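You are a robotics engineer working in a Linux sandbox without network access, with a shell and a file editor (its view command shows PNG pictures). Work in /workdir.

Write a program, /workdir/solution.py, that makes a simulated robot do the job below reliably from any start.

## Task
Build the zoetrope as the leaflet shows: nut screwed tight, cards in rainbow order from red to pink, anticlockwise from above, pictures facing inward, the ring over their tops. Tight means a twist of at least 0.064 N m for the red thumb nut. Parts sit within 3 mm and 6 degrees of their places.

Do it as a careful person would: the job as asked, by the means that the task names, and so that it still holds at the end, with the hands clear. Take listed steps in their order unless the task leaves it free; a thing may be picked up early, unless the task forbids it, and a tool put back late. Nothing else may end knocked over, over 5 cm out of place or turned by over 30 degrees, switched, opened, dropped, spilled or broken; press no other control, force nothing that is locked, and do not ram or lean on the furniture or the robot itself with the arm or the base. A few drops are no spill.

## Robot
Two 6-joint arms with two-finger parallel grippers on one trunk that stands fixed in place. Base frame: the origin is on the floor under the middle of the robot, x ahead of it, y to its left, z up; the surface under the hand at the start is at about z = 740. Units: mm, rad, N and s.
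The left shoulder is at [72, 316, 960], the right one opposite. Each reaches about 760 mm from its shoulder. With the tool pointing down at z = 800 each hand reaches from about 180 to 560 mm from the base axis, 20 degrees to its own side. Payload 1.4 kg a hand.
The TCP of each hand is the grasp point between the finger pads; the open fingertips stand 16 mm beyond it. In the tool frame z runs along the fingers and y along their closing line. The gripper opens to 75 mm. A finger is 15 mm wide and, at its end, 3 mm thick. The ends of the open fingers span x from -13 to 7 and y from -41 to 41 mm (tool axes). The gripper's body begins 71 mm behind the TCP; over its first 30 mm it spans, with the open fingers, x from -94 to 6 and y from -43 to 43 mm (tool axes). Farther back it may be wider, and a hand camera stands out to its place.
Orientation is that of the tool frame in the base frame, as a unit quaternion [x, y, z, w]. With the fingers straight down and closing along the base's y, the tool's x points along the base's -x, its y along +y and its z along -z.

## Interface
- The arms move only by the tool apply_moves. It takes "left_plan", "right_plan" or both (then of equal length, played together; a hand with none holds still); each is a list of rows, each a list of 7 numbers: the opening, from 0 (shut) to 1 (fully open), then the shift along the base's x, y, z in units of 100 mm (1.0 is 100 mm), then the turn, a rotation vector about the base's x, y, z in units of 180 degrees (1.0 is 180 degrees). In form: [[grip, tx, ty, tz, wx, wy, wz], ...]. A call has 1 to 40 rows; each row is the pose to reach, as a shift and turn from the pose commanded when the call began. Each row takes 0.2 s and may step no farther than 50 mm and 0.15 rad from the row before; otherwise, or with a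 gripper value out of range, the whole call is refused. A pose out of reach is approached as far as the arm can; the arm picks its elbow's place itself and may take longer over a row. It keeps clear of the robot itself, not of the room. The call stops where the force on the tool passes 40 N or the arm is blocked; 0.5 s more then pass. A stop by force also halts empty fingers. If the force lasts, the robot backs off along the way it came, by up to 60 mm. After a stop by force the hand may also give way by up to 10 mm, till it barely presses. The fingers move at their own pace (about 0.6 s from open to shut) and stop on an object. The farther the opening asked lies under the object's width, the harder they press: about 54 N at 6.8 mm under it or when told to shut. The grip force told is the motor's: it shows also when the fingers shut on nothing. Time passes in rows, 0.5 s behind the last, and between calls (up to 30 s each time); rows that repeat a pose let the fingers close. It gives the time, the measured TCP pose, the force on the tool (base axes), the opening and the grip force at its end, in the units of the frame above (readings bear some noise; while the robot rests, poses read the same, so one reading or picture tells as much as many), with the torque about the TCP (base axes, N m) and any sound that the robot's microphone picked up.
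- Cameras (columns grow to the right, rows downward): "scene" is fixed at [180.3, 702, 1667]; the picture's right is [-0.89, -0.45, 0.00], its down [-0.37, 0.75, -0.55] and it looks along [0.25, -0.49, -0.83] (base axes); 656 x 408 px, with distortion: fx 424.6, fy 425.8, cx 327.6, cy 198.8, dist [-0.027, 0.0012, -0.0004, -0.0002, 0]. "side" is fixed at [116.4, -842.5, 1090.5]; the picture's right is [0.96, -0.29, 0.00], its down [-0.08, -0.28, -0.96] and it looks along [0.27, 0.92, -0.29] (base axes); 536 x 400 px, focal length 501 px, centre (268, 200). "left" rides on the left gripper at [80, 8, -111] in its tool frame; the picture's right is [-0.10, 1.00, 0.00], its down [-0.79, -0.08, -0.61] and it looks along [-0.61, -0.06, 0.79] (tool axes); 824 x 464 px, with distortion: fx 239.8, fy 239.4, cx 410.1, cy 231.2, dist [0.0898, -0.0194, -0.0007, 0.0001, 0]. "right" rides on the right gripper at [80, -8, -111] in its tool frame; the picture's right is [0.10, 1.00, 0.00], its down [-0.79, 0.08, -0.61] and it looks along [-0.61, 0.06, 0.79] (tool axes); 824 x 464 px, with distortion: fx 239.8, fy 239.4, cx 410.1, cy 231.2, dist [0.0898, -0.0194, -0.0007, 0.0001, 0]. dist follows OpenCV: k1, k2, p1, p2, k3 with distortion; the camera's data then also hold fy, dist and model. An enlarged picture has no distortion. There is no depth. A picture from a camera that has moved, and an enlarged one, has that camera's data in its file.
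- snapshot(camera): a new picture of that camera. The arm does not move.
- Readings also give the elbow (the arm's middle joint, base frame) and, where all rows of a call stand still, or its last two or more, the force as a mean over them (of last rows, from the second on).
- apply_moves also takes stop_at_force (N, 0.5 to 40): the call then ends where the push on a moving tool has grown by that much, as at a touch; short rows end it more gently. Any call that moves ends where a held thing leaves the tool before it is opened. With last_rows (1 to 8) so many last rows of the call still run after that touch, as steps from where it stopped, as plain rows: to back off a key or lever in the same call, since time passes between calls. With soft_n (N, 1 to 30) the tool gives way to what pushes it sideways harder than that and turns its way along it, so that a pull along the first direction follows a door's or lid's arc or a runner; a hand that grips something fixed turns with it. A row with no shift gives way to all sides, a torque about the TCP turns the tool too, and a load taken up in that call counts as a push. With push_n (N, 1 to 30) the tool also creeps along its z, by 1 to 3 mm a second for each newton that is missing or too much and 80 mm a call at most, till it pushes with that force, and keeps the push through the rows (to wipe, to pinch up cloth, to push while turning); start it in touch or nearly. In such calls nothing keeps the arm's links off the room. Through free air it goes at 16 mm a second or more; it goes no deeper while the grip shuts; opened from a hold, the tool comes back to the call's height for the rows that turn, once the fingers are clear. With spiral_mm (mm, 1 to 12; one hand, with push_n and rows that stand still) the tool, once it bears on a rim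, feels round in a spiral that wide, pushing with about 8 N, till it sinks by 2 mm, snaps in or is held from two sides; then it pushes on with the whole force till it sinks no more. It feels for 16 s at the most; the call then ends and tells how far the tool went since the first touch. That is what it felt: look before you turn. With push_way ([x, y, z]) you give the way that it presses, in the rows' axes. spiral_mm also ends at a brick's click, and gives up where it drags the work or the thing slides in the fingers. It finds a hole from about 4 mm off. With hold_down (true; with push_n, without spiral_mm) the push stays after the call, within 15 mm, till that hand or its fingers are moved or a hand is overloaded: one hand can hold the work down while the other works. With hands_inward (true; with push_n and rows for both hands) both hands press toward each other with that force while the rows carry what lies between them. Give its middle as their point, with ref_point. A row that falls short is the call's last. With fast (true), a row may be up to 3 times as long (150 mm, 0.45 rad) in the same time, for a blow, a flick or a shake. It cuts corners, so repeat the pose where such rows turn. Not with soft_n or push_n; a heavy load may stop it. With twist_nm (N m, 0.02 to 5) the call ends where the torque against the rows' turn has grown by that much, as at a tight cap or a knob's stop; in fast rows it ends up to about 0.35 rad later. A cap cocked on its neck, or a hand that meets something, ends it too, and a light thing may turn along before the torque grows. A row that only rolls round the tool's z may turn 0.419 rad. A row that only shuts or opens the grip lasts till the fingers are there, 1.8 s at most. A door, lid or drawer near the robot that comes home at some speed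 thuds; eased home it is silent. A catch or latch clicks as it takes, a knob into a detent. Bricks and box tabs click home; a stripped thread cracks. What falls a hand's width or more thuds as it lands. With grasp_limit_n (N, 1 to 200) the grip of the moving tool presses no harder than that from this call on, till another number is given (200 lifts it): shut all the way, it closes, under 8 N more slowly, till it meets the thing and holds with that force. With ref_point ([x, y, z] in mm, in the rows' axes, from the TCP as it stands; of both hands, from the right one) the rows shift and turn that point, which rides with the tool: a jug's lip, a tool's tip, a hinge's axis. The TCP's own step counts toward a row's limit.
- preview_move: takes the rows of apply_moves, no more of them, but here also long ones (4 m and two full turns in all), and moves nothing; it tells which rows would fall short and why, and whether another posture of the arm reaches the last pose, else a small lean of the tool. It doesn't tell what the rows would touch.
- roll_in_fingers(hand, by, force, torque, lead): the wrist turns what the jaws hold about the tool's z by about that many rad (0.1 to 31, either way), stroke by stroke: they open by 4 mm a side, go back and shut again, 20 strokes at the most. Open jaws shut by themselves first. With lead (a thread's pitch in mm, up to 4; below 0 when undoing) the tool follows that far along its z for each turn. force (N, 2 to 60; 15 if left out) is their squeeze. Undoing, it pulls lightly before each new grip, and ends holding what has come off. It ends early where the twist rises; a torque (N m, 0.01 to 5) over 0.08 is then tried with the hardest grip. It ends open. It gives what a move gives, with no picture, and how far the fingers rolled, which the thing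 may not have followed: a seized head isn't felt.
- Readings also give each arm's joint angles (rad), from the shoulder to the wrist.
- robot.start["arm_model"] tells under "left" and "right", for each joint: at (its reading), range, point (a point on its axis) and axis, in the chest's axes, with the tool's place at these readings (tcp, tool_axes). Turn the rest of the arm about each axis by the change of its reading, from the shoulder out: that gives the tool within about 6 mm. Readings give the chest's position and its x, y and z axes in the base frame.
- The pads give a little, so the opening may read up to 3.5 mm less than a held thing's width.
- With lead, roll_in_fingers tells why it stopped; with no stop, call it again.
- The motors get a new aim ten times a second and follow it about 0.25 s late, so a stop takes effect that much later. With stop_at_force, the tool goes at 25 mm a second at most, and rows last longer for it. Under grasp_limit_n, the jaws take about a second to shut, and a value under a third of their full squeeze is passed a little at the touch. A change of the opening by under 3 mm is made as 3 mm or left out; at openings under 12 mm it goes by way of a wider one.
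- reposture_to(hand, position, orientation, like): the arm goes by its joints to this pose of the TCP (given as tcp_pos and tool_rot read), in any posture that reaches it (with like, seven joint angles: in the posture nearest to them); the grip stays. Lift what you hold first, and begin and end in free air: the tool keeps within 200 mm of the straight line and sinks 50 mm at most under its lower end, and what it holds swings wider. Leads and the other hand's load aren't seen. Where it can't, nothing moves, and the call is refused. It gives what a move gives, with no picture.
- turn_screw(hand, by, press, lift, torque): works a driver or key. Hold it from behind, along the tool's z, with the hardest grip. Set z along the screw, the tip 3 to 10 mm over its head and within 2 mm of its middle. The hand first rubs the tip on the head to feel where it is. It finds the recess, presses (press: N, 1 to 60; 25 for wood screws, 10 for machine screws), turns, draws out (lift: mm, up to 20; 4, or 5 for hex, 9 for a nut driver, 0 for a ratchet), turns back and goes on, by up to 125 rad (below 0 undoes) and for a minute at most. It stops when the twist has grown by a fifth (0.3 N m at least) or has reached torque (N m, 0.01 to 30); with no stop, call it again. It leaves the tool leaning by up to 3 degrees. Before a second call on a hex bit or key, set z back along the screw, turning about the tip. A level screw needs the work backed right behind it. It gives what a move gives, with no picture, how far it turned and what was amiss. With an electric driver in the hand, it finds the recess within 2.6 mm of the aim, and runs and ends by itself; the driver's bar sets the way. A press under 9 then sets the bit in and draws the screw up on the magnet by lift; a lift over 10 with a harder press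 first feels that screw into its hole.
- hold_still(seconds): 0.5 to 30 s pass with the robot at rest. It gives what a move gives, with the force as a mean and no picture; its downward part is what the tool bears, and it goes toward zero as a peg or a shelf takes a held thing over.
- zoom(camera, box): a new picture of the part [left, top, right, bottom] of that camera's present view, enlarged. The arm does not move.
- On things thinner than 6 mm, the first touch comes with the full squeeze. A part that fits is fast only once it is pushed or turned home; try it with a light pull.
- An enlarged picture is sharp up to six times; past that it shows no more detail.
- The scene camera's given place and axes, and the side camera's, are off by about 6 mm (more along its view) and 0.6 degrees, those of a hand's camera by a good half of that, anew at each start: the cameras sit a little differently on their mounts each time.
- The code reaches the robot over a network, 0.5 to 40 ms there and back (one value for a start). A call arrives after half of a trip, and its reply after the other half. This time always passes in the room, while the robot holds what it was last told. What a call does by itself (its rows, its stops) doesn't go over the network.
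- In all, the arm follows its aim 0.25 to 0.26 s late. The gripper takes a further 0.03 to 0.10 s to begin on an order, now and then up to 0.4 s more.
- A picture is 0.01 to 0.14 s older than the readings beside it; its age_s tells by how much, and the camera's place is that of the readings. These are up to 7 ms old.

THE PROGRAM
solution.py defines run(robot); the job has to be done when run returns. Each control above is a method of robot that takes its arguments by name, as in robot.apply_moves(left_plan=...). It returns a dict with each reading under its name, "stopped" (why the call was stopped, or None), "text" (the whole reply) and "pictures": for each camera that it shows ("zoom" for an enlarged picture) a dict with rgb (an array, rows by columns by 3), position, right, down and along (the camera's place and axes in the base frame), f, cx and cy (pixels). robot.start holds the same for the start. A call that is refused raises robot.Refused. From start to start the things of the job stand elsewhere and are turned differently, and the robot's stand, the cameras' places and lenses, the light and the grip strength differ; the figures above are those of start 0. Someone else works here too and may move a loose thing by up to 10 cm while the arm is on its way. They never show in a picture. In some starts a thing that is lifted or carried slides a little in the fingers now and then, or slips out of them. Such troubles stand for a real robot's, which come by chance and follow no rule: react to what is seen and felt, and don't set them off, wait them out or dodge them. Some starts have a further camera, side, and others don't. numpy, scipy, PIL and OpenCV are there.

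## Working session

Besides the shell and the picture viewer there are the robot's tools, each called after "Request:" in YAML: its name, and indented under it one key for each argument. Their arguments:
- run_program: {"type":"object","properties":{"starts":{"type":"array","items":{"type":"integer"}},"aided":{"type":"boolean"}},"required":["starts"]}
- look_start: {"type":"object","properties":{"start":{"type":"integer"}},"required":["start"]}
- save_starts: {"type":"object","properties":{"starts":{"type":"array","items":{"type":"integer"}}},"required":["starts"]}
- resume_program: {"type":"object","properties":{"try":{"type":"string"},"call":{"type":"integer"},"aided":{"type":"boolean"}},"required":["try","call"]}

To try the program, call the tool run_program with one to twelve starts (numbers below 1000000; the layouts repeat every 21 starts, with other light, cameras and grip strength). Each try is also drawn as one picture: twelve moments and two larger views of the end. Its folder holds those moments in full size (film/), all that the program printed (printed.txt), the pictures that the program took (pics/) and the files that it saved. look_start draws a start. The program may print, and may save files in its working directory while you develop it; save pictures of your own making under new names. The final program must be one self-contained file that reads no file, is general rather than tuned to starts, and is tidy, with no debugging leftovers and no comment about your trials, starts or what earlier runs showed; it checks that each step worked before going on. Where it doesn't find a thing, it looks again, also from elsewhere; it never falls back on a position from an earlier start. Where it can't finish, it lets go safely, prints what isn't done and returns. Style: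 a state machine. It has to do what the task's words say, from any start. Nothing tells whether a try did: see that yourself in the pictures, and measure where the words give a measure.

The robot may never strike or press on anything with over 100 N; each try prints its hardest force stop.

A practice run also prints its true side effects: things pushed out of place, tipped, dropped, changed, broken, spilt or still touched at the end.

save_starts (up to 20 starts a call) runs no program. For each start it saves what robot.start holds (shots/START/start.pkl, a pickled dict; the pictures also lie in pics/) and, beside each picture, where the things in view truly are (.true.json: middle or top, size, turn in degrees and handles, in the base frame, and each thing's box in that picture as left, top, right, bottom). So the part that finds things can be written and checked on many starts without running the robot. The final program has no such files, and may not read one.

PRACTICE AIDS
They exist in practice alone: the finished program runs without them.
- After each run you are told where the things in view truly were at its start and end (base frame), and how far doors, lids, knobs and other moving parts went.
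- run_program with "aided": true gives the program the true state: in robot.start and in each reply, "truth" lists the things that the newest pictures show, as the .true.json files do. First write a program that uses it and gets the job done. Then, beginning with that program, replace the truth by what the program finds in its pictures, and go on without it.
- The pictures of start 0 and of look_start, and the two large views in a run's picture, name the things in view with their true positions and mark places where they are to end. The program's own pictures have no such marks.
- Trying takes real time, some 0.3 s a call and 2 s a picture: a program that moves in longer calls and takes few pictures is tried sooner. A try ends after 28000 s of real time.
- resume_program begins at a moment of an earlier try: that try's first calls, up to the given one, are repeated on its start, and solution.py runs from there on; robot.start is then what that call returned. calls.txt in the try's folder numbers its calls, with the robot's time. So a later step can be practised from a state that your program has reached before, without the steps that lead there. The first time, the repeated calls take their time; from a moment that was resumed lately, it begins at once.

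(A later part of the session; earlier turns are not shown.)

```bash
cd /workdir; cat src/55_hands.py src/58_workshop.py
```

```text
# ---------------------------------------------------------------- taking, setting down and dragging

ALL_TILTS = (0, 10, 20, 30, 38, 44, 52, 60)
SWIVELS = (0, 20, -20, 40, -40, 60, -60, 80, -80, 100, -100)
# Radius and height of the far edge by which a part is dragged, the part's weight, and the table's friction.
DRAG_EDGES = {"collar": (10.4, 11.7, 0.4), "nut": (13.0, 13.5, 0.2), "turntable": (15.6, 39.6, 3.5)}
FRICTION = 0.35
# For pushing a rack: the opening, and how far the TCP is from the rack's middle line and over the table.
PUSH_SPAN, PUSH_BEHIND, PUSH_HEIGHT = 66, RACK_SIZE[1] / 2 + 15.5, 22.0


def pinch(point, facing, tilt):
    """The tool pose whose pads close on an upright line, with the fingertips down at a point of it."""
    rotation = tool_axes(facing, tilt)
    middle = rotation @ (PAD_X, 0, TIP - 6)
    lowest = (box_corners((-7.1, 5.5), (0,), (TIP,)) @ rotation.T)[:, 2].min()
    return frame(point - np.array([middle[0], middle[1], lowest]), rotation)


def pinches(arm, thing, pose, tilts):
    """Tool poses that take a thing standing at a pose, the plainest first."""
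    point, bearing = carry(pose, thing.kind.floor * UP), arm.bearing(pose[:3, 3])
    if thing.colour:
        return [pinch(point, heading(pose[:3, 0]) + back, tilt * DEG) for tilt in tilts for back in (0, math.pi)]
    options = [(bearing + swivel * DEG, tilt * DEG) for tilt, swivel in
               sorted(itertools.product(tilts, SWIVELS), key=lambda option: option[0] + abs(option[1]) / 5)]
    if thing.name == "ring":
        return [pinch(carry(upright(*point, facing), (-5.5, side * 69, 0)), facing, tilt)
                for facing, tilt in options for side in (-1, 1)]
    return [pinch(point, facing, tilt) for facing, tilt in options]


def backed(tool, thing):
    """A tool pose round a thing, drawn back along the fingers until they are well over it."""
    return tool @ frame(-max(28.0, thing.kind.height - thing.kind.floor + 16) / -tool[2, 2] * UP)


def span(thing):
    """The opening with which the fingers go round a thing."""
    return thing.kind.width + 18


def grips(arm, thing):
    return max(1.2, thing.kind.width - 5) < arm.opening < thing.kind.width + 3


class Grasp:
    """A way for an arm to take a thing. `hold` is the thing's pose in the tool.

    A card that is too far for an upright hand is tipped toward the arm by `lean`. Beyond
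    the play in its slot the rack rocks with it, and the card then sticks in the slot.
    """

    def __init__(self, arm, thing, hold, lean=0.0):
        self.arm, self.thing, self.hold, self.lean = arm, thing, hold, lean
        self.opening = span(thing) + 24 * math.tan(lean)

    def stations(self, pose):
        """The tool's poses over a thing that stands at a pose, round it, shut on it, and lifted with it."""
        toward, play = np.sign(carry(inverse(pose), self.arm.base)[1]), min(self.lean, RACK_PLAY)
        held = (level(pose) @ tipped((0, toward * RACK_SIZE[1] / 2, -RACK_FLOOR), toward * (play - self.lean))
                @ tipped(7 * UP, -toward * play))
        shut, middle = held @ inverse(self.hold), (self.thing.kind.floor + 10) * UP
        round_it = shifted(shut, carry(pose, middle) - carry(held, middle))
        return backed(round_it, self.thing), round_it, shut, shifted(shut, 25 * held[:3, 2])

    def hauling(self, goal):
        """The tool's poses as it draws a card's rack to a pose and stands the card upright on the way."""
        card, rack = self.thing, self.thing.group[0]
        shares = np.linspace(0, 1, 10 + int(apart(rack.place, goal[:3, 3]) / 4))
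        return [raised(Grasp(self.arm, card, self.hold, (1 - share) * self.lean).stations(
            blend(rack.pose, goal, share) @ inverse(rack.pose) @ card.pose)[2], 2) for share in shares]


class Hands(Bench):
    """What the hands do with the things."""

    # -- choosing

    def workable(self, arm, poses, opening, obstacles):
        """Whether the hand reaches these poses and is clear of everything. An empty hand plans with more to spare."""
        reach, roll, headroom, gap = (2, 1 * DEG, -3, 1) if arm.load else (9, 6 * DEG, 2, 5)
        solids, joints = hand_solids(round(opening)), None
        if any(self.headroom(solids, pose) < headroom for pose in poses):
            return False
        for pose in poses:
            outward = (pose[:3, 3] - arm.base) * (1, 1, 0) / arm.distance(pose[:3, 3])
            joints = arm.solve(shifted(pose, reach * outward), joints)
            if joints is None or abs(joints[5]) > arm.limits[5, 1] - roll:
                return False
        return all(self.gap(solids, pose, obstacles) > gap for pose in poses)

    def grasps(self, arm, thing, pose, tilts, obstacles, leans=(0,)):
        """The workable ways to take a thing that stands at a pose, each with the least lean that it needs."""
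        if arm.distance(pose[:3, 3]) < 740 + thing.kind.inner:
            for tool in pinches(arm, thing, pose, tilts):
                for lean in leans:
                    grasp = Grasp(arm, thing, inverse(tool) @ pose, lean * DEG)
                    if self.workable(arm, grasp.stations(pose), grasp.opening, obstacles):
                        yield grasp
                        break

    def setting(self, arm, thing, hold, place, lift, obstacles):
        """A pose at a place in which the arm can set a thing down from a height, or None."""
        facing = heading(-inverse(hold)[:3, 0])
        for swivel in SWIVELS:
            pose = upright(*place, arm.bearing(place) + swivel * DEG - facing)
            tool = pose @ inverse(hold)
            if self.workable(arm, (raised(tool, lift), tool), span(thing), obstacles):
                return pose
        return None

    def distinct_grasps(self, arms, thing, pose, tilts, obstacles):
        """Of the grasps that hold a round thing alike, the plainest."""
        for arm in arms:
            known = []
            for grasp in self.grasps(arm, thing, pose, tilts, obstacles):
                key = np.r_[grasp.hold[:3, 2], grasp.hold[1, 3] / 100]
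                if all(np.linalg.norm(key - other) > 0.05 for other in known):
                    known.append(key)
                    yield grasp

    def reaching(self, grasps, place, lift, obstacles):
        """The first of the grasps with which the thing can be set down at a place, or None."""
        return next((grasp for grasp in grasps
                     if self.setting(grasp.arm, grasp.thing, grasp.hold, place, lift, obstacles) is not None), None)

    @staticmethod
    def elbow_room(thing, place, obstacles):
        """How far a round thing at a place is from the obstacles."""
        return np.linalg.norm(obstacles[:, :2] - place[:2], axis=1).min() - thing.kind.outer

    # -- taking and setting down

    def close_on(self, grasp, squeeze=200):
        """Goes to a thing, looks until it is right over it and shuts the fingers on it. Returns the pose that would lift it."""
        arm, thing = grasp.arm, grasp.thing
        self.travel(arm, grasp.stations(thing.pose)[0], grasp.opening + 8)
        for _ in range(3):
            arm.way_out, round_it, shut, lifted = grasp.stations(self.sight(arm, thing))
            miss = apart(arm.pose[:3, 3], arm.way_out[:3, 3])
            arm.grip = grasp.opening + 8 * (miss > 5)
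            arm.steer(arm.way_out)
            if miss < 5:
                break
        arm.steer(round_it)
        if arm.held_up > 6:
            raise Trouble(f"the fingers came down on something at the {thing.label}")
        arm.settle(round_it)
        if math.dist(round_it[:3, 3], shut[:3, 3]) > 1:
            arm.steer(shut, 4.0)
            arm.set_grip(0, grasp_limit_n=15)
        arm.set_grip(0, grasp_limit_n=squeeze)
        self.check_width(arm, thing)
        return lifted

    @staticmethod
    def check_width(arm, thing):
        if not grips(arm, thing):
            raise Trouble(f"the {thing.label} is not between the fingers")

    def pick(self, grasp):
        arm, thing = grasp.arm, grasp.thing
        arm.way_out = self.close_on(grasp)
        thing.leave()
        arm.load, arm.hold = thing, grasp.hold
        if not thing.colour:
            arm.hold = inverse(arm.pose) @ upright(*thing.place, heading(-arm.pose[:3, 0]))
            arm.hold[1, 3] = grasp.hold[1, 3]
        arm.steer(arm.way_out, 4.0)
        self.check_width(arm, thing)
        self.look_at_load(arm)

    @staticmethod
    def release(arm):
        """Opens the fingers and draws them back."""
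        thing, arm.load = arm.load, None
        thing.move_to(level(arm.pose @ arm.hold))
        arm.way_out = backed(arm.pose, thing)
        arm.set_grip(span(thing) - 4)
        arm.back_out()

    def put(self, arm, place):
        """Sets the load down on the table."""
        thing = arm.load
        pose = self.setting(arm, thing, arm.hold, place, 20, self.obstacles())
        if pose is None:
            raise Trouble(f"the {thing.label} cannot be set down")
        self.travel(arm, raised(pose, 20) @ inverse(arm.hold))
        with contextlib.suppress(Trouble):
            self.look_at_load(arm)
        arm.way_out = arm.aimed
        arm.steer(raised(pose, -2) @ inverse(arm.hold), 5.0)
        self.release(arm)
        thing.move_to(thing.resting)
        if not thing.colour:
            self.confirm(arm, thing)

    # -- dragging

    def hook(self, arm, thing, shift, obstacles):
        """The tool's pose, from the thing's place, for dragging it with a finger's back on its far edge, or None."""
        radius, height, _ = DRAG_EDGES[thing.name]
        edge = thing.resting[:3, 3] - radius * shift / np.linalg.norm(shift) + height * UP
        shares = np.linspace(0, 1, 2 + int(np.linalg.norm(shift) / 15))
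        if all(self.elbow_room(thing, thing.place + share * shift, obstacles) > 6 for share in shares[1:]):
            for tilt, roll in itertools.product((50, 55, 60), (90, -90)):
                rotation = tool_axes(heading(-shift), tilt * DEG, roll * DEG)
                tool = frame(edge - rotation @ (-3.5, -4.4 * np.sign(rotation[2, 1]), TIP - 9), rotation)
                poses = [shifted(tool, share * shift) for share in shares]
                if self.workable(arm, poses + [raised(poses[0], 22), raised(poses[-1], 22)], 4, obstacles):
                    return shifted(tool, -thing.resting[:3, 3])
        return None

    def drag(self, arm, thing, hook, shift):
        """Draws a thing over the table toward the arm."""
        self.travel(arm, raised(shifted(hook, thing.place), 22), 0)
        self.confirm(arm, thing)
        tool, arm.way_out = shifted(hook, thing.place), arm.aimed
        arm.steer(raised(tool, 3))
        arm.settle(raised(tool, 1.5))
        path = arm.following(shifted(tool, share * shift) for share in np.linspace(0, 1, 2 + int(np.linalg.norm(shift) / 4)))
        weight, ramp = DRAG_EDGES[thing.name][2], np.linspace(0.25, 1, 4)
        press = 1.5 + 0.6 * weight
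        force = FRICTION * (weight + press) * shift / np.linalg.norm(shift) - press * UP
        arm.way_out = raised(shifted(tool, shift), 22)
        arm.play([arm.pressing(path[0], share * force) for share in ramp] + [arm.pressing(j, force) for j in path]
                 + [arm.pressing(path[-1], share * force) for share in ramp[::-1]] + path[-1:])
        arm.back_out()
        thing.move_to(shifted(thing.pose, shift))
        if not self.look(arm, thing, 12.0):
            self.find_again(thing)

    # -- moving a rack

    def haul(self, grasp, goal):
        """Slides a rack to a pose by one of its cards."""
        arm, card = grasp.arm, grasp.thing
        self.close_on(grasp)
        path = arm.following(grasp.hauling(goal))
        try:
            arm.play(path + path[-1:])
        finally:
            card.move_to(level(arm.pose @ grasp.hold, card.place[2]))
            arm.way_out = backed(arm.pose, card)
        arm.set_grip(span(card))
        arm.back_out()
        self.confirm(arm, card.group[0])

    @staticmethod
    def push_poses(pose, home, tilt):
        """The tool's poses as its open fingertips come down behind a rack, push it toward a place and leave it."""
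        along, across, _ = carry(inverse(pose), home)
        way, shift = np.sign(across), np.array([np.clip(along, -abs(across) / 5, abs(across) / 5), across, 0])
        touch, back = np.array([0, -way * PUSH_BEHIND, PUSH_HEIGHT]), np.array([0, -way * 8, 0])
        places = [touch + back + 30 * UP, touch + back, touch + shift, touch + shift + back + 30 * UP]
        return [pose @ frame(place, tool_axes(way * math.pi / 2, tilt)) for place in places]

    def push_tilt(self, arm, pose, home, obstacles):
        """The tilt with which the hand can push a rack from a pose toward a place, or None."""
        for tilt in np.array([20, 30, 37, 10]) * DEG:
            poses = self.push_poses(pose, home, tilt)
            if self.workable(arm, poses + [blend(*poses[1:3], 0.5)], PUSH_SPAN, obstacles):
                return tilt
        return None

    def push(self, arm, rack, home, tilt):
        self.travel(arm, self.push_poses(rack.pose, home, tilt)[0], PUSH_SPAN)
        self.confirm(arm, rack)
        arm.way_out, start, end, clear = self.push_poses(rack.pose, home, tilt)
        arm.steer(arm.way_out)
        arm.steer(start)
        if arm.held_up > 6:
            raise Trouble("the fingers came down on something at the rack")
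        arm.move(end, 5.0)
        rack.move_to(shifted(rack.pose, (end - start)[:3, 3] + (clear - end)[:3, 3] * (1, 1, 0)))
        arm.way_out = clear
        arm.back_out()
        self.confirm(arm, rack)
# ---------------------------------------------------------------- the stack, and bringing parts to it

# Heights over the table at which the parts come to rest on the spindle, in the order of their mounting.
SPINDLE_SEATS = (40.0, 52.0, 92.0, 104.5)
TURNTABLE_SEAT, UPPER_COLLAR_SEAT, NUT_SEAT = SPINDLE_SEATS[1:]
CARD_TOP = TURNTABLE_SEAT + DISC_TOP - SLOT_DEPTH + CARD_SIZE[2]
RING_SEAT = 128.7
MOUNTING_TILTS = {"collar": (0, 10, 20, 30), "turntable": (20, 30), "nut": (0,), "ring": (0, 10, 20, 30)}
CARD_TILTS, PULLING_LEANS, HAULING_LEANS = (0, 12, 24), (0, 3), range(0, 40, 4)
DRUM = lathe((72, 70), (72, CARD_TOP))
# How far from its place a rack may be left.
RACK_LEEWAY = 36
CARD_ORDER = ("blue", "teal", "green", "yellow", "purple", "pink", "red", "orange")
CARD_DIP = 8 * DEG
# How far from its base an arm can turn the nut, and draw a card at best.
NUT_REACH, CARD_REACH = 445, 585


def card_tool(mouth, hold, along, across, height, dip):
    """The tool pose that has a card's corner on the camera's side at a place in a slot, and lowest by `dip`."""
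    corner = math.copysign(CARD_SIZE[0] / 2, hold[0, 0])
    place = (corner - math.copysign(1, corner) * along, across, height)
    return mouth @ frame(place, turn((0, math.copysign(dip, corner), 0))) @ frame((-corner, 0, 0)) @ inverse(hold)


class Workshop(Hands):
    """Knows what has been built, and gets each further part into a hand that can mount it."""

    site, first_slot = None, 0

    def part(self, name):
        return self.named(name)[0]

    @property
    def stack(self):
        return self.part("stand").group if self.room is not None else []

    @property
    def anchor(self):
        """The part of the stack that is best seen."""
        if not self.waiting_cards():
            return self.part("nut")
        return self.part("turntable" if self.part("turntable") in self.stack else "stand")

    def axis(self, height):
        """The point of the spindle at a height over the table."""
        return carry(self.part("stand").pose, height * UP)

    def loose(self, *names):
        """The parts of these kinds that are still to be mounted: one in hand first, then the nearest."""
        return sorted((thing for thing in self.things if thing.name in names and thing not in self.stack),
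                      key=lambda thing: (not self.holder(thing), apart(thing.place, self.axis(0))))

    def waiting_cards(self):
        return sorted(self.loose("card"), key=lambda card: CARD_ORDER.index(card.colour))

    def look_at_stack(self, arm):
        self.confirm(arm, self.anchor)

    # -- the round parts

    def choose_site(self):
        """A place for the stand that both arms reach and that few things are near."""
        left, right = self.arms
        racks = np.vstack([rack.surface + (left.base - rack.place) * max(0, 1 - reach / left.distance(rack.place))
                           for rack in self.named("rack") for reach in (510, 999)])
        parts = self.loose(*MOUNTING_TILTS)

        def cost(place):
            room = np.linalg.norm(racks[:, :2] - place[:2], axis=1).min()
            gaps = [apart(place, thing.place) - thing.kind.outer for thing in parts]
            return (3 * max(0, left.distance(place) - 420) + 50 * max(0, left.distance(place) - NUT_REACH + 10)
                    + 2 * max(0, right.distance(place) - 500) + 10 * max(0, 105 - room) + max(0, 150 - room)
                    + sum(60 * (gap < 80) + 25 * (gap < 120) for gap in gaps) + 0.2 * left.distance(place))

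        self.site = min((place for place in self.places(70, 2) if 370 < place[0] < 530 and -40 < place[1] < 220), key=cost)

    def outlook(self, thing):
        """Obstacles round a part at the time when it is mounted, those apart from the stack, and the stack's place."""
        stand, beside = self.part("stand"), self.obstacles([thing, *self.stack])
        middle = self.site if self.off_site() else stand.place
        shapes = [stand.kind.surface]
        if thing.name != "turntable" and not (len(self.stack) == 1 and thing is self.loose("collar")[0]):
            shapes.append(KINDS["turntable"].surface + TURNTABLE_SEAT * UP)
        if thing.name == "ring":
            shapes.append(DRUM)
        return np.vstack([beside, np.vstack(shapes) + middle]), beside, middle

    def off_site(self):
        """Whether the stand is away from its site and can still be carried there."""
        return len(self.stack) <= 2 and (self.site is None or apart(self.part("stand").place, self.site) > 12)

    def mounting(self, thing, pose):
        """A grasp that mounts a part which lies at a pose, or None."""
        around, beside, middle = self.outlook(thing)
        if self.elbow_room(thing, pose[:3, 3], around) < 10:
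            return None
        seat, lift = (RING_SEAT, 29) if thing.name == "ring" else (UPPER_COLLAR_SEAT, 36)
        arms = [arm for arm in self.nearest_arms(pose[:3, 3]) if thing.name != "nut" or arm.distance(middle) < NUT_REACH]
        grasps = self.distinct_grasps(arms, thing, pose, MOUNTING_TILTS[thing.name], around)
        return self.reaching(grasps, middle + seat * UP, lift, beside)

    def prepare(self, thing):
        """Brings a part to where it can be taken for mounting, and returns the grasp for that."""
        for _ in range(5):
            grasp = self.mounting(thing, thing.resting)
            if grasp:
                return grasp
            self.bring(thing)
        raise Trouble(f"the {thing.label} cannot be made ready")

    def fetch(self, thing):
        """Gets a part into a hand for mounting, and returns that arm."""
        self.set_aside(thing)
        if not self.holder(thing):
            self.pick(self.prepare(thing))
        return self.holder(thing)

    def takings(self, thing, pose):
        """All ways to take a part that lies at a pose."""
        return self.distinct_grasps(self.nearest_arms(pose[:3, 3]), thing, pose, ALL_TILTS, self.obstacles(thing.group))

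    def free_places(self, thing, obstacles):
        """Places where a part can lie, the nearest first."""
        return sorted((place for place in self.places(max(thing.kind.outer + 5, 35))
                       if self.elbow_room(thing, place, obstacles) > 25), key=lambda place: apart(place, thing.place))

    def bring(self, thing):
        """Carries a part to a place from which it can be mounted, else nearer to one."""
        grasps, around = list(self.takings(thing, thing.resting)), self.obstacles([thing])
        if not grasps:
            return self.draw_near(thing)
        places = [place for place in self.free_places(thing, np.vstack([around, self.outlook(thing)[0]]))
                  if apart(place, thing.place) > 15]

        def suits(place):
            outward = (place - self.nearest_arms(place)[0].base) * (0.03, 0.03, 0)
            return self.mounting(thing, frame(place + outward)) and self.mounting(thing, frame(place))

        def remoteness(place):
            return max(arm.distance(place) for arm in self.arms)

        halfway = sorted((place for place in places if remoteness(place) < remoteness(thing.place) - 30), key=remoteness)
        for place in itertools.chain(filter(suits, places), halfway):
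            grasp = self.reaching(grasps, place, 20, around)
            if grasp:
                self.pick(grasp)
                return self.put(grasp.arm, place)
        raise Trouble(f"there is no better place for the {thing.label}")

    def draw_near(self, thing):
        """Drags a part by the shortest way to where a hand can take it."""
        arm, around = self.nearest_arms(thing.place)[0], self.obstacles([thing])
        for length, aside in itertools.product(range(30, 150, 15) if thing.name in DRAG_EDGES else (), (0, 20, -20, 40, -40)):
            shift = turn((0, 0, arm.bearing(thing.place) + aside * DEG)) @ (-length, 0, 0)
            hook = self.hook(arm, thing, shift, around)
            if hook is not None and any(self.takings(thing, shifted(thing.resting, 0.7 * shift))):
                return self.drag(arm, thing, hook, shift)
        raise Trouble(f"the {thing.label} is out of reach")

    def set_aside(self, keep=None):
        """Sets down whatever a hand holds but `keep`, at the nearest free place."""
        for arm in self.arms:
            if arm.load and arm.load is not keep:
                around = self.obstacles()
                place = next((place for place in self.free_places(arm.load, around)
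                              if self.setting(arm, arm.load, arm.hold, place, 20, around) is not None), None)
                if place is None:
                    raise Trouble(f"there is no room to set the {arm.load.label} down")
                self.put(arm, place)

    # -- the cards

    def slot_of(self, card):
        """The mouth of the slot that a card belongs in, in the turntable's frame."""
        return slot_pose(self.first_slot + list(RAINBOW).index(card.colour))

    def mouth(self, card, spin=0.0):
        """The same in the room, with the turntable turned on by an angle."""
        return self.part("turntable").pose @ upright(0, 0, 0, spin) @ self.slot_of(card)

    def card_grasps(self, card):
        """The ways to draw a card out of its slot, the upright ones first."""
        return sorted(self.grasps(self.nearest_arms(card.place)[0], card, level(card.pose), CARD_TILTS,
                                  self.obstacles([card]), (0,) if card in self.stack else PULLING_LEANS),
                      key=lambda grasp: grasp.lean)

    def serving(self, grasps, spin=0.0):
        """The first of the grasps that brings its card into its slot, or None."""
        beside = self.obstacles(self.stack)
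        for grasp in grasps:
            mouth = self.mouth(grasp.thing, spin)
            poses = [card_tool(mouth, grasp.hold, 2.5, across, 16, CARD_DIP) for across in (-25, 0)]
            home = card_tool(mouth, grasp.hold, 0, 0, -SLOT_DEPTH, 0)
            if self.workable(grasp.arm, poses + [home, home @ frame(-20 * UP)], 14, beside):
                return grasp
        return None

    def served_in_a_row(self, choices, spin):
        """How many of the next cards, each with its choice of grasps, go in with the turntable turned by an angle."""
        return len(list(itertools.takewhile(lambda grasps: self.serving(grasps, spin), choices)))

    # -- racks that are too far

    def rack_goals(self, arm, rack, home):
        """Poses in which a rack's cards can be drawn and from which it can be pushed home, the nearest first."""
        cards = [card for card in self.waiting_cards() if card in rack.group]
        now, later = self.obstacles(rack.group), np.vstack([self.obstacles([rack] + self.named("card")), DRUM + self.axis(0)])
        toward = np.sign(carry(inverse(home), arm.base)[1])
        outward = (rack.place - arm.base) * (8, 8, 0) / arm.distance(rack.place)
        options = itertools.product(range(-48, 49, 12), range(-24, 200, 8), (0, 8, -8, 16, -16))
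        for along, across, yaw in sorted(options, key=lambda o: math.hypot(1.3 * o[0], o[1]) + abs(o[2])):
            goal = home @ upright(0, 0, 0, yaw * DEG) @ frame((along, toward * across, 0))
            poses = [shifted(goal, outward) @ inverse(rack.pose) @ card.pose for card in cards]
            if (abs(along) < 25 + across / 5 and all(arm.distance(pose[:3, 3]) < CARD_REACH for pose in poses)
                    and all(self.gap(rack.kind.solids, blend(rack.pose, goal, share), now) > 8
                            for share in np.linspace(1, 0.2, 5))
                    and all(any(self.grasps(arm, card, pose, CARD_TILTS, now if card is cards[0] else later,
                                            PULLING_LEANS[-1:])) for card, pose in zip(cards, poses))
                    and (math.hypot(along, across) < RACK_LEEWAY - 3
                         or self.push_tilt(arm, goal, home[:3, 3], later) is not None)):
                yield goal

    def draw_rack(self, rack, home):
        """Hauls a rack by the card that has to lean least, to where all its cards can be drawn."""
        arm, around = self.nearest_arms(rack.place)[0], self.obstacles(rack.group)
        handles = sorted((grasp for card in rack.group[1:]
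                          for grasp in self.grasps(arm, card, card.pose, CARD_TILTS, around, HAULING_LEANS)),
                         key=lambda grasp: grasp.lean + apart(grasp.thing.place, rack.place) / 1000)
        for goal in self.rack_goals(arm, rack, home) if handles else ():
            for grasp in handles:
                poses = grasp.hauling(goal)
                if self.workable(arm, poses[::-4] + [backed(poses[-1], grasp.thing)], span(grasp.thing), around):
                    return self.haul(grasp, goal)
        raise Trouble("a rack cannot be brought within reach")
```

```bash
cd /workdir; cat src/60_job.py
```

```text
# ---------------------------------------------------------------- the job

STROKE = 104 * DEG
# Level offsets of further tries at a fit.
SEARCH = [(0, 0), (0, 0), (1.2, 0), (-1.2, 0), (0, 1.2), (0, -1.2), (2.2, 0), (-2.2, 0)]
TROUBLES_PER_PART = 8


class Job:
    """The state machine. Each state does one step, checks it and names the next state."""

    def __init__(self, robot):
        self.shop = Workshop([Arm(robot, "left"), Arm(robot, "right")])
        self.state, self.troubles = "survey", collections.Counter()
        self.arm, self.let_go, self.rack_place, self.homes = None, None, None, {}
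        self.tight, self.centred = False, False

    def run(self):
        while self.state != "done":
            try:
                self.state = getattr(self, self.state)()
            except Trouble as trouble:
                print(f"{self.state}: {trouble}")
                self.troubles[len(self.shop.stack)] += 1
                self.state = "recover" if self.setbacks < TROUBLES_PER_PART else "give_up"

    @property
    def setbacks(self):
        """How many steps have failed with the stack as it is now."""
        return self.troubles[len(self.shop.stack)]

    def due(self):
        """The state that the build has come to."""
        shop, count = self.shop, len(self.shop.stack)
        if not count:
            return "survey"
        if self.let_go:
            return "find_part"
        if shop.off_site() or shop.holder(shop.part("stand")):
            return "place_stand"
        if count < 5:
            return ("mount_collar", "mount_turntable", "mount_collar", "start_nut")[count - 1]
        if not self.tight:
            return "reach_nut"
        if shop.waiting_cards():
            return "take_card"
        if self.strayed_racks():
            return "return_rack"
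        if shop.loose("ring"):
            return "fit_ring"
        return "finish" if self.centred else "lift_ring"

    # -- beginning, mishaps and end

    def survey(self):
        self.shop.survey((0, 7, -7, 4, -4, 10, -10, 2)[self.setbacks] * DEG)
        return "place_stand"

    def withdraw(self):
        """Notes what a hand has lost, and brings the hands out of touch."""
        for arm in self.shop.arms:
            if arm.load:
                arm.set_grip(0)
                arm.load.move_to(arm.pose @ arm.hold)
                if not grips(arm, arm.load):
                    self.let_go, arm.load = arm.load, None
            if arm.way_out is not None:
                if not arm.load:
                    arm.set_grip(max(arm.grip, arm.opening + 12))
                arm.back_out()
                arm.way_out = None

    def recover(self):
        """Looks for what was missed, and after a second setback at everything."""
        shop = self.shop
        self.withdraw()
        if self.setbacks == 2 and shop.stack and not self.let_go:
            shop.unseen += [thing for thing in [shop.anchor] + shop.loose(*MOUNTING_TILTS) if not shop.holder(thing)]
        while shop.unseen:
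            shop.find_again(shop.unseen.pop(0))
        return self.due()

    def find_part(self):
        """Looks for a part that has left the fingers: on its seat, in its rack, then on the table."""
        shop, thing = self.shop, self.let_go
        lost_at, self.arm = level(thing.pose, TABLE), shop.free_arm(shop.axis(0))
        if thing.name != "stand":
            shop.view(self.arm, self.arm.bearing(shop.axis(0)) + 4 * DEG * (-1) ** self.setbacks,
                      self.arm.distance(shop.axis(0)) - 40, 935, 5 * DEG)
        if thing.name == "stand" or not self.take_in(thing):
            if thing.colour:
                self.find_card(thing)
            else:
                thing.move_to(lost_at)
                shop.find_again(thing)
        self.let_go = None
        return self.due()

    def find_card(self, card):
        shop = self.shop
        card.pose = self.rack_place[0].pose @ self.rack_place[1]
        grasps = shop.card_grasps(card)
        if grasps:
            shop.travel(grasps[0].arm, grasps[0].stations(card.pose)[0], grasps[0].opening)
        if not grasps or shop.standing_card(grasps[0].arm, card, *IN_RACK) is None:
            raise Trouble(f"the {card.label} stands neither in its slot nor in its rack")
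        card.join(*self.rack_place)

    def check_part(self):
        if not self.take_in(self.let_go):
            raise Trouble(f"the {self.let_go.label} is not on its seat")
        self.let_go = None
        return self.due()

    def take_in(self, thing):
        """Adds a part to the stack if it is next in turn and is seen on its seat. Tells whether it was."""
        shop, count = self.shop, len(self.shop.stack)
        if thing.colour:
            return self.card_stands(thing)
        if thing.name == "ring":
            return not shop.waiting_cards() and self.ring_lies()
        if thing.name != ("collar", "turntable", "collar", "nut")[count - 1]:
            return False
        if thing.name != "turntable":
            shop.look_at_stack(self.arm)
        seat = SPINDLE_SEATS[count - 1]
        height = self.height_on_spindle(thing, seat + 7 * (thing.name == "nut"))
        if height is None or (abs(height - seat) > 4 and thing.name != "nut"):
            return False
        thing.join(shop.part("stand"), frame((height if thing.name == "nut" else seat) * UP))
        return True

    def height_on_spindle(self, thing, guess):
        """The height over the table at which a part is seen on the spindle, or None."""
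        thing.pose, slack = upright(*self.shop.axis(guess)), 0.3 + thing.kind.outer / 40
        fit = Fit(self.shop.close_up(self.arm, thing), thing.pose, thing.kind.outlines,
                  (slack, slack, 6, 0.002, 0.002, 1e-4), 5, 0.006)
        return guess + fit.step[2] if fit.share > 0.35 else None

    def give_up(self):
        print(f"Not done: the step '{self.due()}' and those after it.")
        for action in (self.withdraw, self.shop.set_aside, self.clear_hands):
            try:
                action()
            except Trouble as trouble:
                print(f"give_up: {trouble}")
        return "done"

    def clear_hands(self):
        for arm in self.shop.arms:
            self.shop.park(arm)

    def finish(self):
        self.clear_hands()
        print("The zoetrope is built.")
        return "done"

    # -- stand, collars and turntable

    def place_stand(self):
        """Carries the stand to a site that both hands reach."""
        shop, stand = self.shop, self.shop.part("stand")
        shop.set_aside(stand)
        if not shop.holder(stand):
            shop.choose_site()
            for thing in shop.loose(*MOUNTING_TILTS):
                for _ in range(3):
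                    if apart(thing.place, shop.site) < thing.kind.outer + stand.kind.outer + 16:
                        shop.bring(thing)
            if not shop.off_site():
                return self.due()
            grasp = shop.reaching(shop.takings(stand, stand.resting), shop.site, 20, shop.obstacles(shop.stack))
            if not grasp:
                raise Trouble("no hand can carry the stand")
            shop.pick(grasp)
        shop.put(shop.holder(stand), shop.site)
        if shop.off_site():
            raise Trouble("the stand is not at its site")
        return self.due()

    def mount_collar(self):
        return self.slide_on(self.shop.loose("collar")[0])

    def mount_turntable(self):
        """Parts that the turntable would hinder the hands from taking are moved before it goes on."""
        shop, turntable = self.shop, self.shop.part("turntable")
        if not shop.holder(turntable):
            shop.set_aside()
            for thing in shop.loose("collar", "nut", "ring"):
                if apart(thing.place, shop.axis(0)) < thing.kind.outer + 170:
                    shop.prepare(thing)
        return self.slide_on(turntable)

    def approach(self, thing, seat, height):
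        """Fetches a part and brings it over the spindle, turned so that the hand can take it down. Returns that turn."""
        shop = self.shop
        self.arm = arm = shop.fetch(thing)
        pose = shop.setting(arm, thing, arm.hold, shop.axis(seat), height - seat, shop.obstacles(shop.stack))
        if pose is None:
            shop.set_aside()
            raise Trouble(f"the {thing.label} does not reach its seat as it is held")
        shop.travel(arm, raised(pose, height - seat) @ inverse(arm.hold))
        return heading(pose[:3, 0])

    def hover(self, yaw, height, offset):
        """Centres the load over the spindle at a height, by looks at both."""
        shop, arm = self.shop, self.arm
        for _ in range(5):
            shop.look_at_load(arm)
            shop.look_at_stack(arm)
            pose = upright(*(shop.axis(height) + (*offset, 0)), yaw)
            miss = difference(arm.pose @ arm.hold, pose)
            if math.hypot(*miss[:2]) < 0.5 and abs(miss[2]) < 2:
                break
            arm.settle(pose @ inverse(arm.hold), 0.5)
        arm.way_out = raised(arm.aimed, 5)

    def slide_on(self, thing):
        """Puts a collar or the turntable on the spindle and lets it down to its seat."""
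        seat = SPINDLE_SEATS[len(self.shop.stack) - 1]
        yaw = self.approach(thing, seat, SPINDLE_TIP + 13)
        for offset in SEARCH:
            self.hover(yaw, SPINDLE_TIP + 5, offset)
            if self.let_down(seat + 3):
                return self.leave_load()
            self.arm.back_out(6.0)
        raise Trouble(f"the {thing.label} does not go onto the spindle")

    def let_down(self, height):
        """Lowers the load along the spindle in growing steps. Tells whether nothing held it up."""
        arm, free = self.arm, self.arm.held_up
        for step in (12, 6, 12, 25, 25, 25):
            rest = (arm.pose @ arm.hold)[2, 3] - self.shop.axis(height)[2]
            if rest > 1.5:
                arm.move_by(-min(step, rest) * UP, 4.0 if step < 20 else 8.0)
            if arm.held_up - free > 4.5:
                return rest - min(step, rest) + arm.held_up - free < 5
        return True

    def leave_load(self):
        self.let_go = self.arm.load
        self.shop.release(self.arm)
        return "check_part"

    # -- the nut

    def start_nut(self):
        """Presses the nut on the spindle's tip and turns it, until a light pull shows that the thread has taken."""
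        shop, nut = self.shop, self.shop.part("nut")
        self.arm = arm = shop.fetch(nut)
        yaw = arm.bearing(shop.axis(0)) - heading(-inverse(arm.hold)[:3, 0])
        shop.travel(arm, upright(*shop.axis(SPINDLE_TIP + 14), yaw + 60 * DEG) @ inverse(arm.hold))
        for offset in SEARCH:
            self.hover(yaw + 60 * DEG, SPINDLE_TIP + 3, offset)
            free = arm.held_up
            arm.move_by((shop.axis(SPINDLE_TIP - 7) - (arm.pose @ arm.hold)[:3, 3])[2] * UP, 2.5)
            arm.swivel(upright(*(arm.aimed @ arm.hold)[:3, 3], yaw), arm.hold, 60 * DEG, -STROKE, 0.11)
            arm.move_by(12 * UP, 3.0)
            if self.thread_holds(free):
                arm.move_by(-9 * UP, 3.0)
                arm.load = None
                nut.join(shop.part("stand"), frame((SPINDLE_TIP - 4) * UP))
                return "tighten_nut"
        raise Trouble("the nut does not take the thread")

    def thread_holds(self, free):
        """Whether the nut has stayed on the spindle as the hand rose, or has drawn the hand down."""
        shop, arm = self.shop, self.arm
        with contextlib.suppress(Trouble):
            shop.look_at_load(arm)
            shop.look_at_stack(arm)
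        seen = carry(inverse(shop.part("stand").pose), (arm.pose @ arm.hold)[:3, 3])
        return seen[2] < SPINDLE_TIP + 0.5 or arm.held_up - free < -4

    def nut_height(self):
        shop, nut = self.shop, self.shop.part("nut")
        shop.look_at_stack(self.arm)
        height = self.height_on_spindle(nut, nut.place[2] - shop.axis(0)[2])
        if height is None:
            raise Trouble("the nut is not seen on the spindle")
        nut.join(shop.part("stand"), frame(height * UP))
        return height

    def reach_nut(self):
        """Brings the open fingers round the nut on the spindle."""
        shop, nut = self.shop, self.shop.part("nut")
        self.arm = arm = shop.nearest_arms(nut.place)[0]
        shop.travel(arm, backed(pinch(nut.place + nut.kind.floor * UP, arm.bearing(nut.place), 0), nut), span(nut))
        self.nut_height()
        arm.way_out = arm.aimed
        arm.steer(pinch(nut.place + nut.kind.floor * UP, arm.bearing(nut.place), 0))
        return "tighten_nut"

    def stroke(self, angle):
        """Takes a new grip on the nut and turns it clockwise. Tells how much of the angle the twist cut off."""
        arm, nut = self.arm, self.shop.part("nut")
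        axis, hold = upright(*nut.place, arm.bearing(nut.place)), inverse(pinch(nut.kind.floor * UP, 0, 0))

        def roll(pose):
            return wrap(heading(-pose[:3, 0]) - arm.bearing(nut.place))

        arm.way_out = backed(arm.pose, nut)
        arm.set_grip(nut.kind.width + 10)
        arm.swivel(axis, hold, roll(arm.aimed), STROKE, 0.4, fast=True)
        arm.way_out = backed(arm.pose, nut)
        arm.set_grip(0, grasp_limit_n=15)
        self.shop.check_width(arm, nut)
        twist = {"twist_nm": 0.15} if angle > STROKE else {}
        stopped = arm.swivel(raised(axis, -3.5), hold, STROKE, STROKE - angle, 0.12, **twist)
        rest = roll(arm.pose) - (STROKE - angle)
        arm.way_out = backed(arm.pose, nut)
        arm.set_grip(nut.kind.width + 10)
        return rest if stopped else 0.0

    def tighten_nut(self):
        """Screws the nut down until, twice running, it resists or turns the whole stand, and then a little farther.

        Either sign takes twice the twist that the task asks for.
        """
        turntable, signs = self.shop.part("turntable"), 0
        for _ in range(24):
            yaw = heading(turntable.pose[:3, 0])
            rest = self.stroke(2 * STROKE)
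            seated = self.nut_height() < NUT_SEAT + 1.5
            followed = abs(wrap(yaw - heading(turntable.pose[:3, 0]), 45 * DEG)) > 4 * DEG
            signs = signs + 1 if seated and (followed or rest > (STROKE if signs else 0)) else 0
            if signs == 2:
                self.stroke(30 * DEG)
                self.tight = True
                self.shop.part("nut").join(self.shop.part("stand"), frame(NUT_SEAT * UP))
                self.arm.back_out()
                self.shop.look_at_stack(self.arm)
                return "take_card"
        raise Trouble("the nut does not come tight")

    # -- the cards

    def take_card(self):
        shop, cards = self.shop, self.shop.waiting_cards()
        if shop.holder(cards[0]):
            return "insert_card"
        choices = [shop.card_grasps(card) for card in cards]
        if not all(choices):
            return "haul_rack"
        if len(cards) == len(RAINBOW):
            shop.first_slot = 0
            shop.first_slot = max(range(8), key=lambda index: shop.served_in_a_row(choices, index * math.pi / 4))
        grasp = shop.serving(choices[0])
        if not grasp:
            return "spin_turntable"
        rack = cards[0].group[0]
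        self.rack_place = rack, inverse(rack.pose) @ cards[0].pose
        shop.pick(grasp)
        return "insert_card"

    def insert_card(self):
        """Brings the held card over its slot from outside, enters it and pushes it to the bottom."""
        shop, card = self.shop, self.shop.waiting_cards()[0]
        self.arm = arm = shop.holder(card)
        shop.travel(arm, card_tool(shop.mouth(card), arm.hold, 2.5, -25, 16, CARD_DIP))
        shop.look_at_load(arm)
        shop.look_at_stack(arm)
        for offset in (0, 0, 0.6, -0.6, 1.2, -1.2):
            arm.way_out = card_tool(shop.mouth(card), arm.hold, 2.5, 0, 12, CARD_DIP)
            arm.steer(arm.way_out, 6.0)
            self.aim_card(card, offset)
            if self.enter_slot(card):
                break
            arm.way_out = raised(arm.aimed, 24)
            arm.back_out(5.0)
            shop.look_at_load(arm)
        else:
            raise Trouble(f"the {card.label} does not go into its slot")
        arm.move(card_tool(shop.mouth(card), arm.hold, 0, 0, -SLOT_DEPTH - 5, 0), 3.0)
        if self.card_corners(card)[:, 2].max() > 4.5 - SLOT_DEPTH:
            raise Trouble(f"the {card.label} does not go down in its slot")
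        arm.move_by(4 * UP)
        return self.leave_load()

    def card_corners(self, card):
        """The lower corners of the held card in its slot's frame, that on the camera's side first."""
        near = math.copysign(CARD_SIZE[0] / 2, self.arm.hold[0, 0])
        return carry(inverse(self.shop.mouth(card)) @ self.arm.pose @ self.arm.hold, [(near, 0, 0), (-near, 0, 0)])

    def aim_card(self, card, offset):
        """Brings the card's lowest corner just over the slot, until a new look agrees."""
        shop, arm = self.shop, self.arm
        for _ in range(6):
            arm.steer(card_tool(shop.mouth(card), arm.hold, 2.5, offset, 3.5, CARD_DIP))
            shop.look_at_load(arm)
            shop.look_at_stack(arm)
            x, y, z = self.card_corners(card)[0]
            if abs(y - offset) < 0.35 and abs(CARD_SIZE[0] / 2 - abs(x) - 2.5) < 1.2 and abs(z - 3.5) < 1.5:
                break

    def enter_slot(self, card):
        """Dips the corner in, runs it against the slot's end, which gives way, and stands the card up there.

        Tells whether both corners are in.
        """
        shop, arm, turntable = self.shop, self.arm, self.shop.part("turntable")
        way = math.copysign(DEG, arm.hold[0, 0])
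        arm.move_by(-(self.card_corners(card)[0, 2] + 3.5) * UP, 2.0)
        steps = [(1.2, 0, -3.5, 8), (0, 0, -3.5, 8), (0, 1, -3.5, 8), (0, 1.5, -5, 6.3), (0, 2, -6.8, 4.5),
                 (0, 2.3, -8.4, 2.5), (0, 2.5, -10, 0.5)]
        arm.play(arm.following(card_tool(shop.mouth(card, spin * way), arm.hold, along, 0, height, dip * DEG)
                               for along, spin, height, dip in steps for _ in range(2)))
        turntable.move_to(turntable.pose @ upright(0, 0, 0, 2 * way))
        shop.look_at_stack(arm)
        corners = self.card_corners(card)
        return corners[:, 2].max() < -5.5 and abs(corners[0, 1]) < 2

    def card_stands(self, card):
        """Adds a card to the stack if it is seen at the bottom of its slot. Tells whether it was."""
        shop = self.shop
        shop.look_at_stack(self.arm)
        seat = shop.slot_of(card) @ frame(-SLOT_DEPTH * UP)
        card.pose = shop.part("turntable").pose @ seat
        seen = shop.standing_card(self.arm, card, *IN_SLOT)
        if seen is None or seen[2, 3] - card.place[2] > 3.5:
            return False
        card.join(shop.part("turntable"), seat)
        return True

    def spin_turntable(self):
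        """Turns the turntable by a standing card so that the next slots come within reach."""
        shop, turntable = self.shop, self.shop.part("turntable")
        choices, spins = [shop.card_grasps(card) for card in shop.waiting_cards()[:4]], np.arange(-180, 181, 15) * DEG
        counts = [shop.served_in_a_row(choices, spin) for spin in spins]
        ranks = sorted(((min(counts[max(0, i - 1):i + 2]) + counts[i], -abs(spin), spin)
                        for i, spin in enumerate(spins) if counts[i]), reverse=True)
        handles = [grasp for card in shop.stack if card.colour for grasp in shop.card_grasps(card)]
        for share, (_, _, spin), grasp in itertools.product((1, 0.5), ranks, handles):
            in_tool = grasp.hold @ inverse(grasp.thing.pose) @ turntable.pose
            arc = [turntable.pose @ upright(0, 0, 0, angle) @ inverse(in_tool) for angle in np.linspace(0, share * spin, 8)]
            if shop.workable(grasp.arm, arc + [backed(arc[-1], grasp.thing)], 14, shop.obstacles(shop.stack)):
                self.spin_by(grasp, share * spin)
                return "take_card"
        raise Trouble("no card can turn the turntable")

    def spin_by(self, grasp, spin):
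        shop, arm, card, turntable = self.shop, grasp.arm, grasp.thing, self.shop.part("turntable")
        shop.close_on(grasp, 20)
        axis, arm.way_out = level(turntable.pose), None
        try:
            arm.swivel(axis, inverse(arm.aimed) @ axis, 0, spin, 0.07)
        finally:
            done = heading((arm.pose @ grasp.hold)[:3, 0]) - heading(card.pose[:3, 0])
            turntable.move_to(turntable.pose @ upright(0, 0, 0, done))
            arm.way_out = backed(arm.pose, card)
        arm.set_grip(span(card) - 4)
        arm.back_out()
        shop.look_at_stack(arm)

    # -- racks that are too far

    def haul_rack(self):
        shop = self.shop
        rack = next(card.group[0] for card in shop.waiting_cards() if not shop.card_grasps(card))
        shop.draw_rack(rack, self.homes.setdefault(rack, rack.pose))
        if not all(map(shop.card_grasps, rack.group[1:])):
            raise Trouble("the rack is still too far")
        return "take_card"

    def strayed_racks(self):
        return [rack for rack, home in self.homes.items() if apart(rack.place, home[:3, 3]) > RACK_LEEWAY]

    def return_rack(self):
        """Pushes an emptied rack back to where it stood."""
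        shop, rack = self.shop, self.strayed_racks()[0]
        arm, home = shop.nearest_arms(rack.place)[0], self.homes[rack][:3, 3]
        tilt = shop.push_tilt(arm, rack.pose, home, shop.obstacles([rack]))
        if tilt is None:
            raise Trouble("the rack cannot be pushed back")
        shop.push(arm, rack, home, tilt)
        if rack in self.strayed_racks():
            raise Trouble("the rack is not back in its place")
        return self.due()

    # -- the ring

    def fit_ring(self):
        """Lowers the ring until it rests with the cards' tops in its groove, and centres it there."""
        ring = self.shop.part("ring")
        yaw, arm = self.approach(ring, RING_SEAT, CARD_TOP + 18), self.arm
        for offset in SEARCH:
            self.hover(yaw, CARD_TOP + 5, offset)
            free = arm.held_up
            arm.move_by((RING_SEAT - CARD_TOP - 3) * UP, 3.0)
            if arm.held_up - free < 4:
                break
            arm.back_out(6.0)
        else:
            raise Trouble("the ring does not go over the cards")
        for _ in range(4):
            miss = self.ring_miss()
            if miss is None or math.hypot(*miss[:2]) < 0.6:
                break
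            arm.move_by(-miss * (1, 1, 0), 1.5)
        arm.move_by(-4 * UP, 2.0)
        return self.leave_load()

    def ring_miss(self):
        """How far the ring lies from its seat, or None. The nut's height is taken from the ring's, which is better seen."""
        shop, ring, nut = self.shop, self.shop.part("ring"), self.shop.part("nut")
        shop.look_at_stack(self.arm)
        picture = shop.close_up(self.arm, ring)
        fit = Fit(picture, ring.pose, ring_outlines, (4, 4, 4, 0.03, 0.03, 1e-4), 4)
        if fit.share < WELL_SEEN:
            return None
        ring.pose, height = fit.pose, fit.pose[2, 3] - shop.axis(RING_SEAT)[2]
        middle = Fit(picture.screened_by(shop.things, nut), raised(nut.pose, np.clip(height, -4, 4)), nut_outlines,
                     (4, 4, 1e-3, 1e-3, 1e-3, 1e-4), 4)
        return np.r_[ring.place[:2] - middle.pose[:2, 3], height]

    def ring_lies(self):
        """Adds the ring to the stack if it is seen on the cards, and notes whether it is centred. Tells whether it was seen."""
        ring, stand = self.shop.part("ring"), self.shop.part("stand")
        ring.pose = upright(*self.shop.axis(RING_SEAT))
        miss = self.ring_miss()
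        if miss is not None:
            self.centred = math.hypot(*miss[:2]) < 1.6 + 0.3 * self.troubles[len(stand.group) + 1] and abs(miss[2]) < 5
            self.centred &= lean(ring.pose) < 3 * DEG
            ring.join(stand, inverse(stand.pose) @ ring.pose)
        return miss is not None

    def lift_ring(self):
        """Takes the ring off again, as it does not lie evenly."""
        shop, ring = self.shop, self.shop.part("ring")
        self.troubles[len(shop.stack)] += 1
        grasp = next(shop.distinct_grasps(shop.nearest_arms(ring.place), ring, level(ring.pose), MOUNTING_TILTS["ring"],
                                          shop.obstacles(shop.stack)), None)
        if grasp is None or self.setbacks >= TROUBLES_PER_PART:
            raise Trouble("the ring does not lie evenly on the cards")
        shop.pick(grasp)
        return "fit_ring"


def run(robot):
    Job(robot).run()
```

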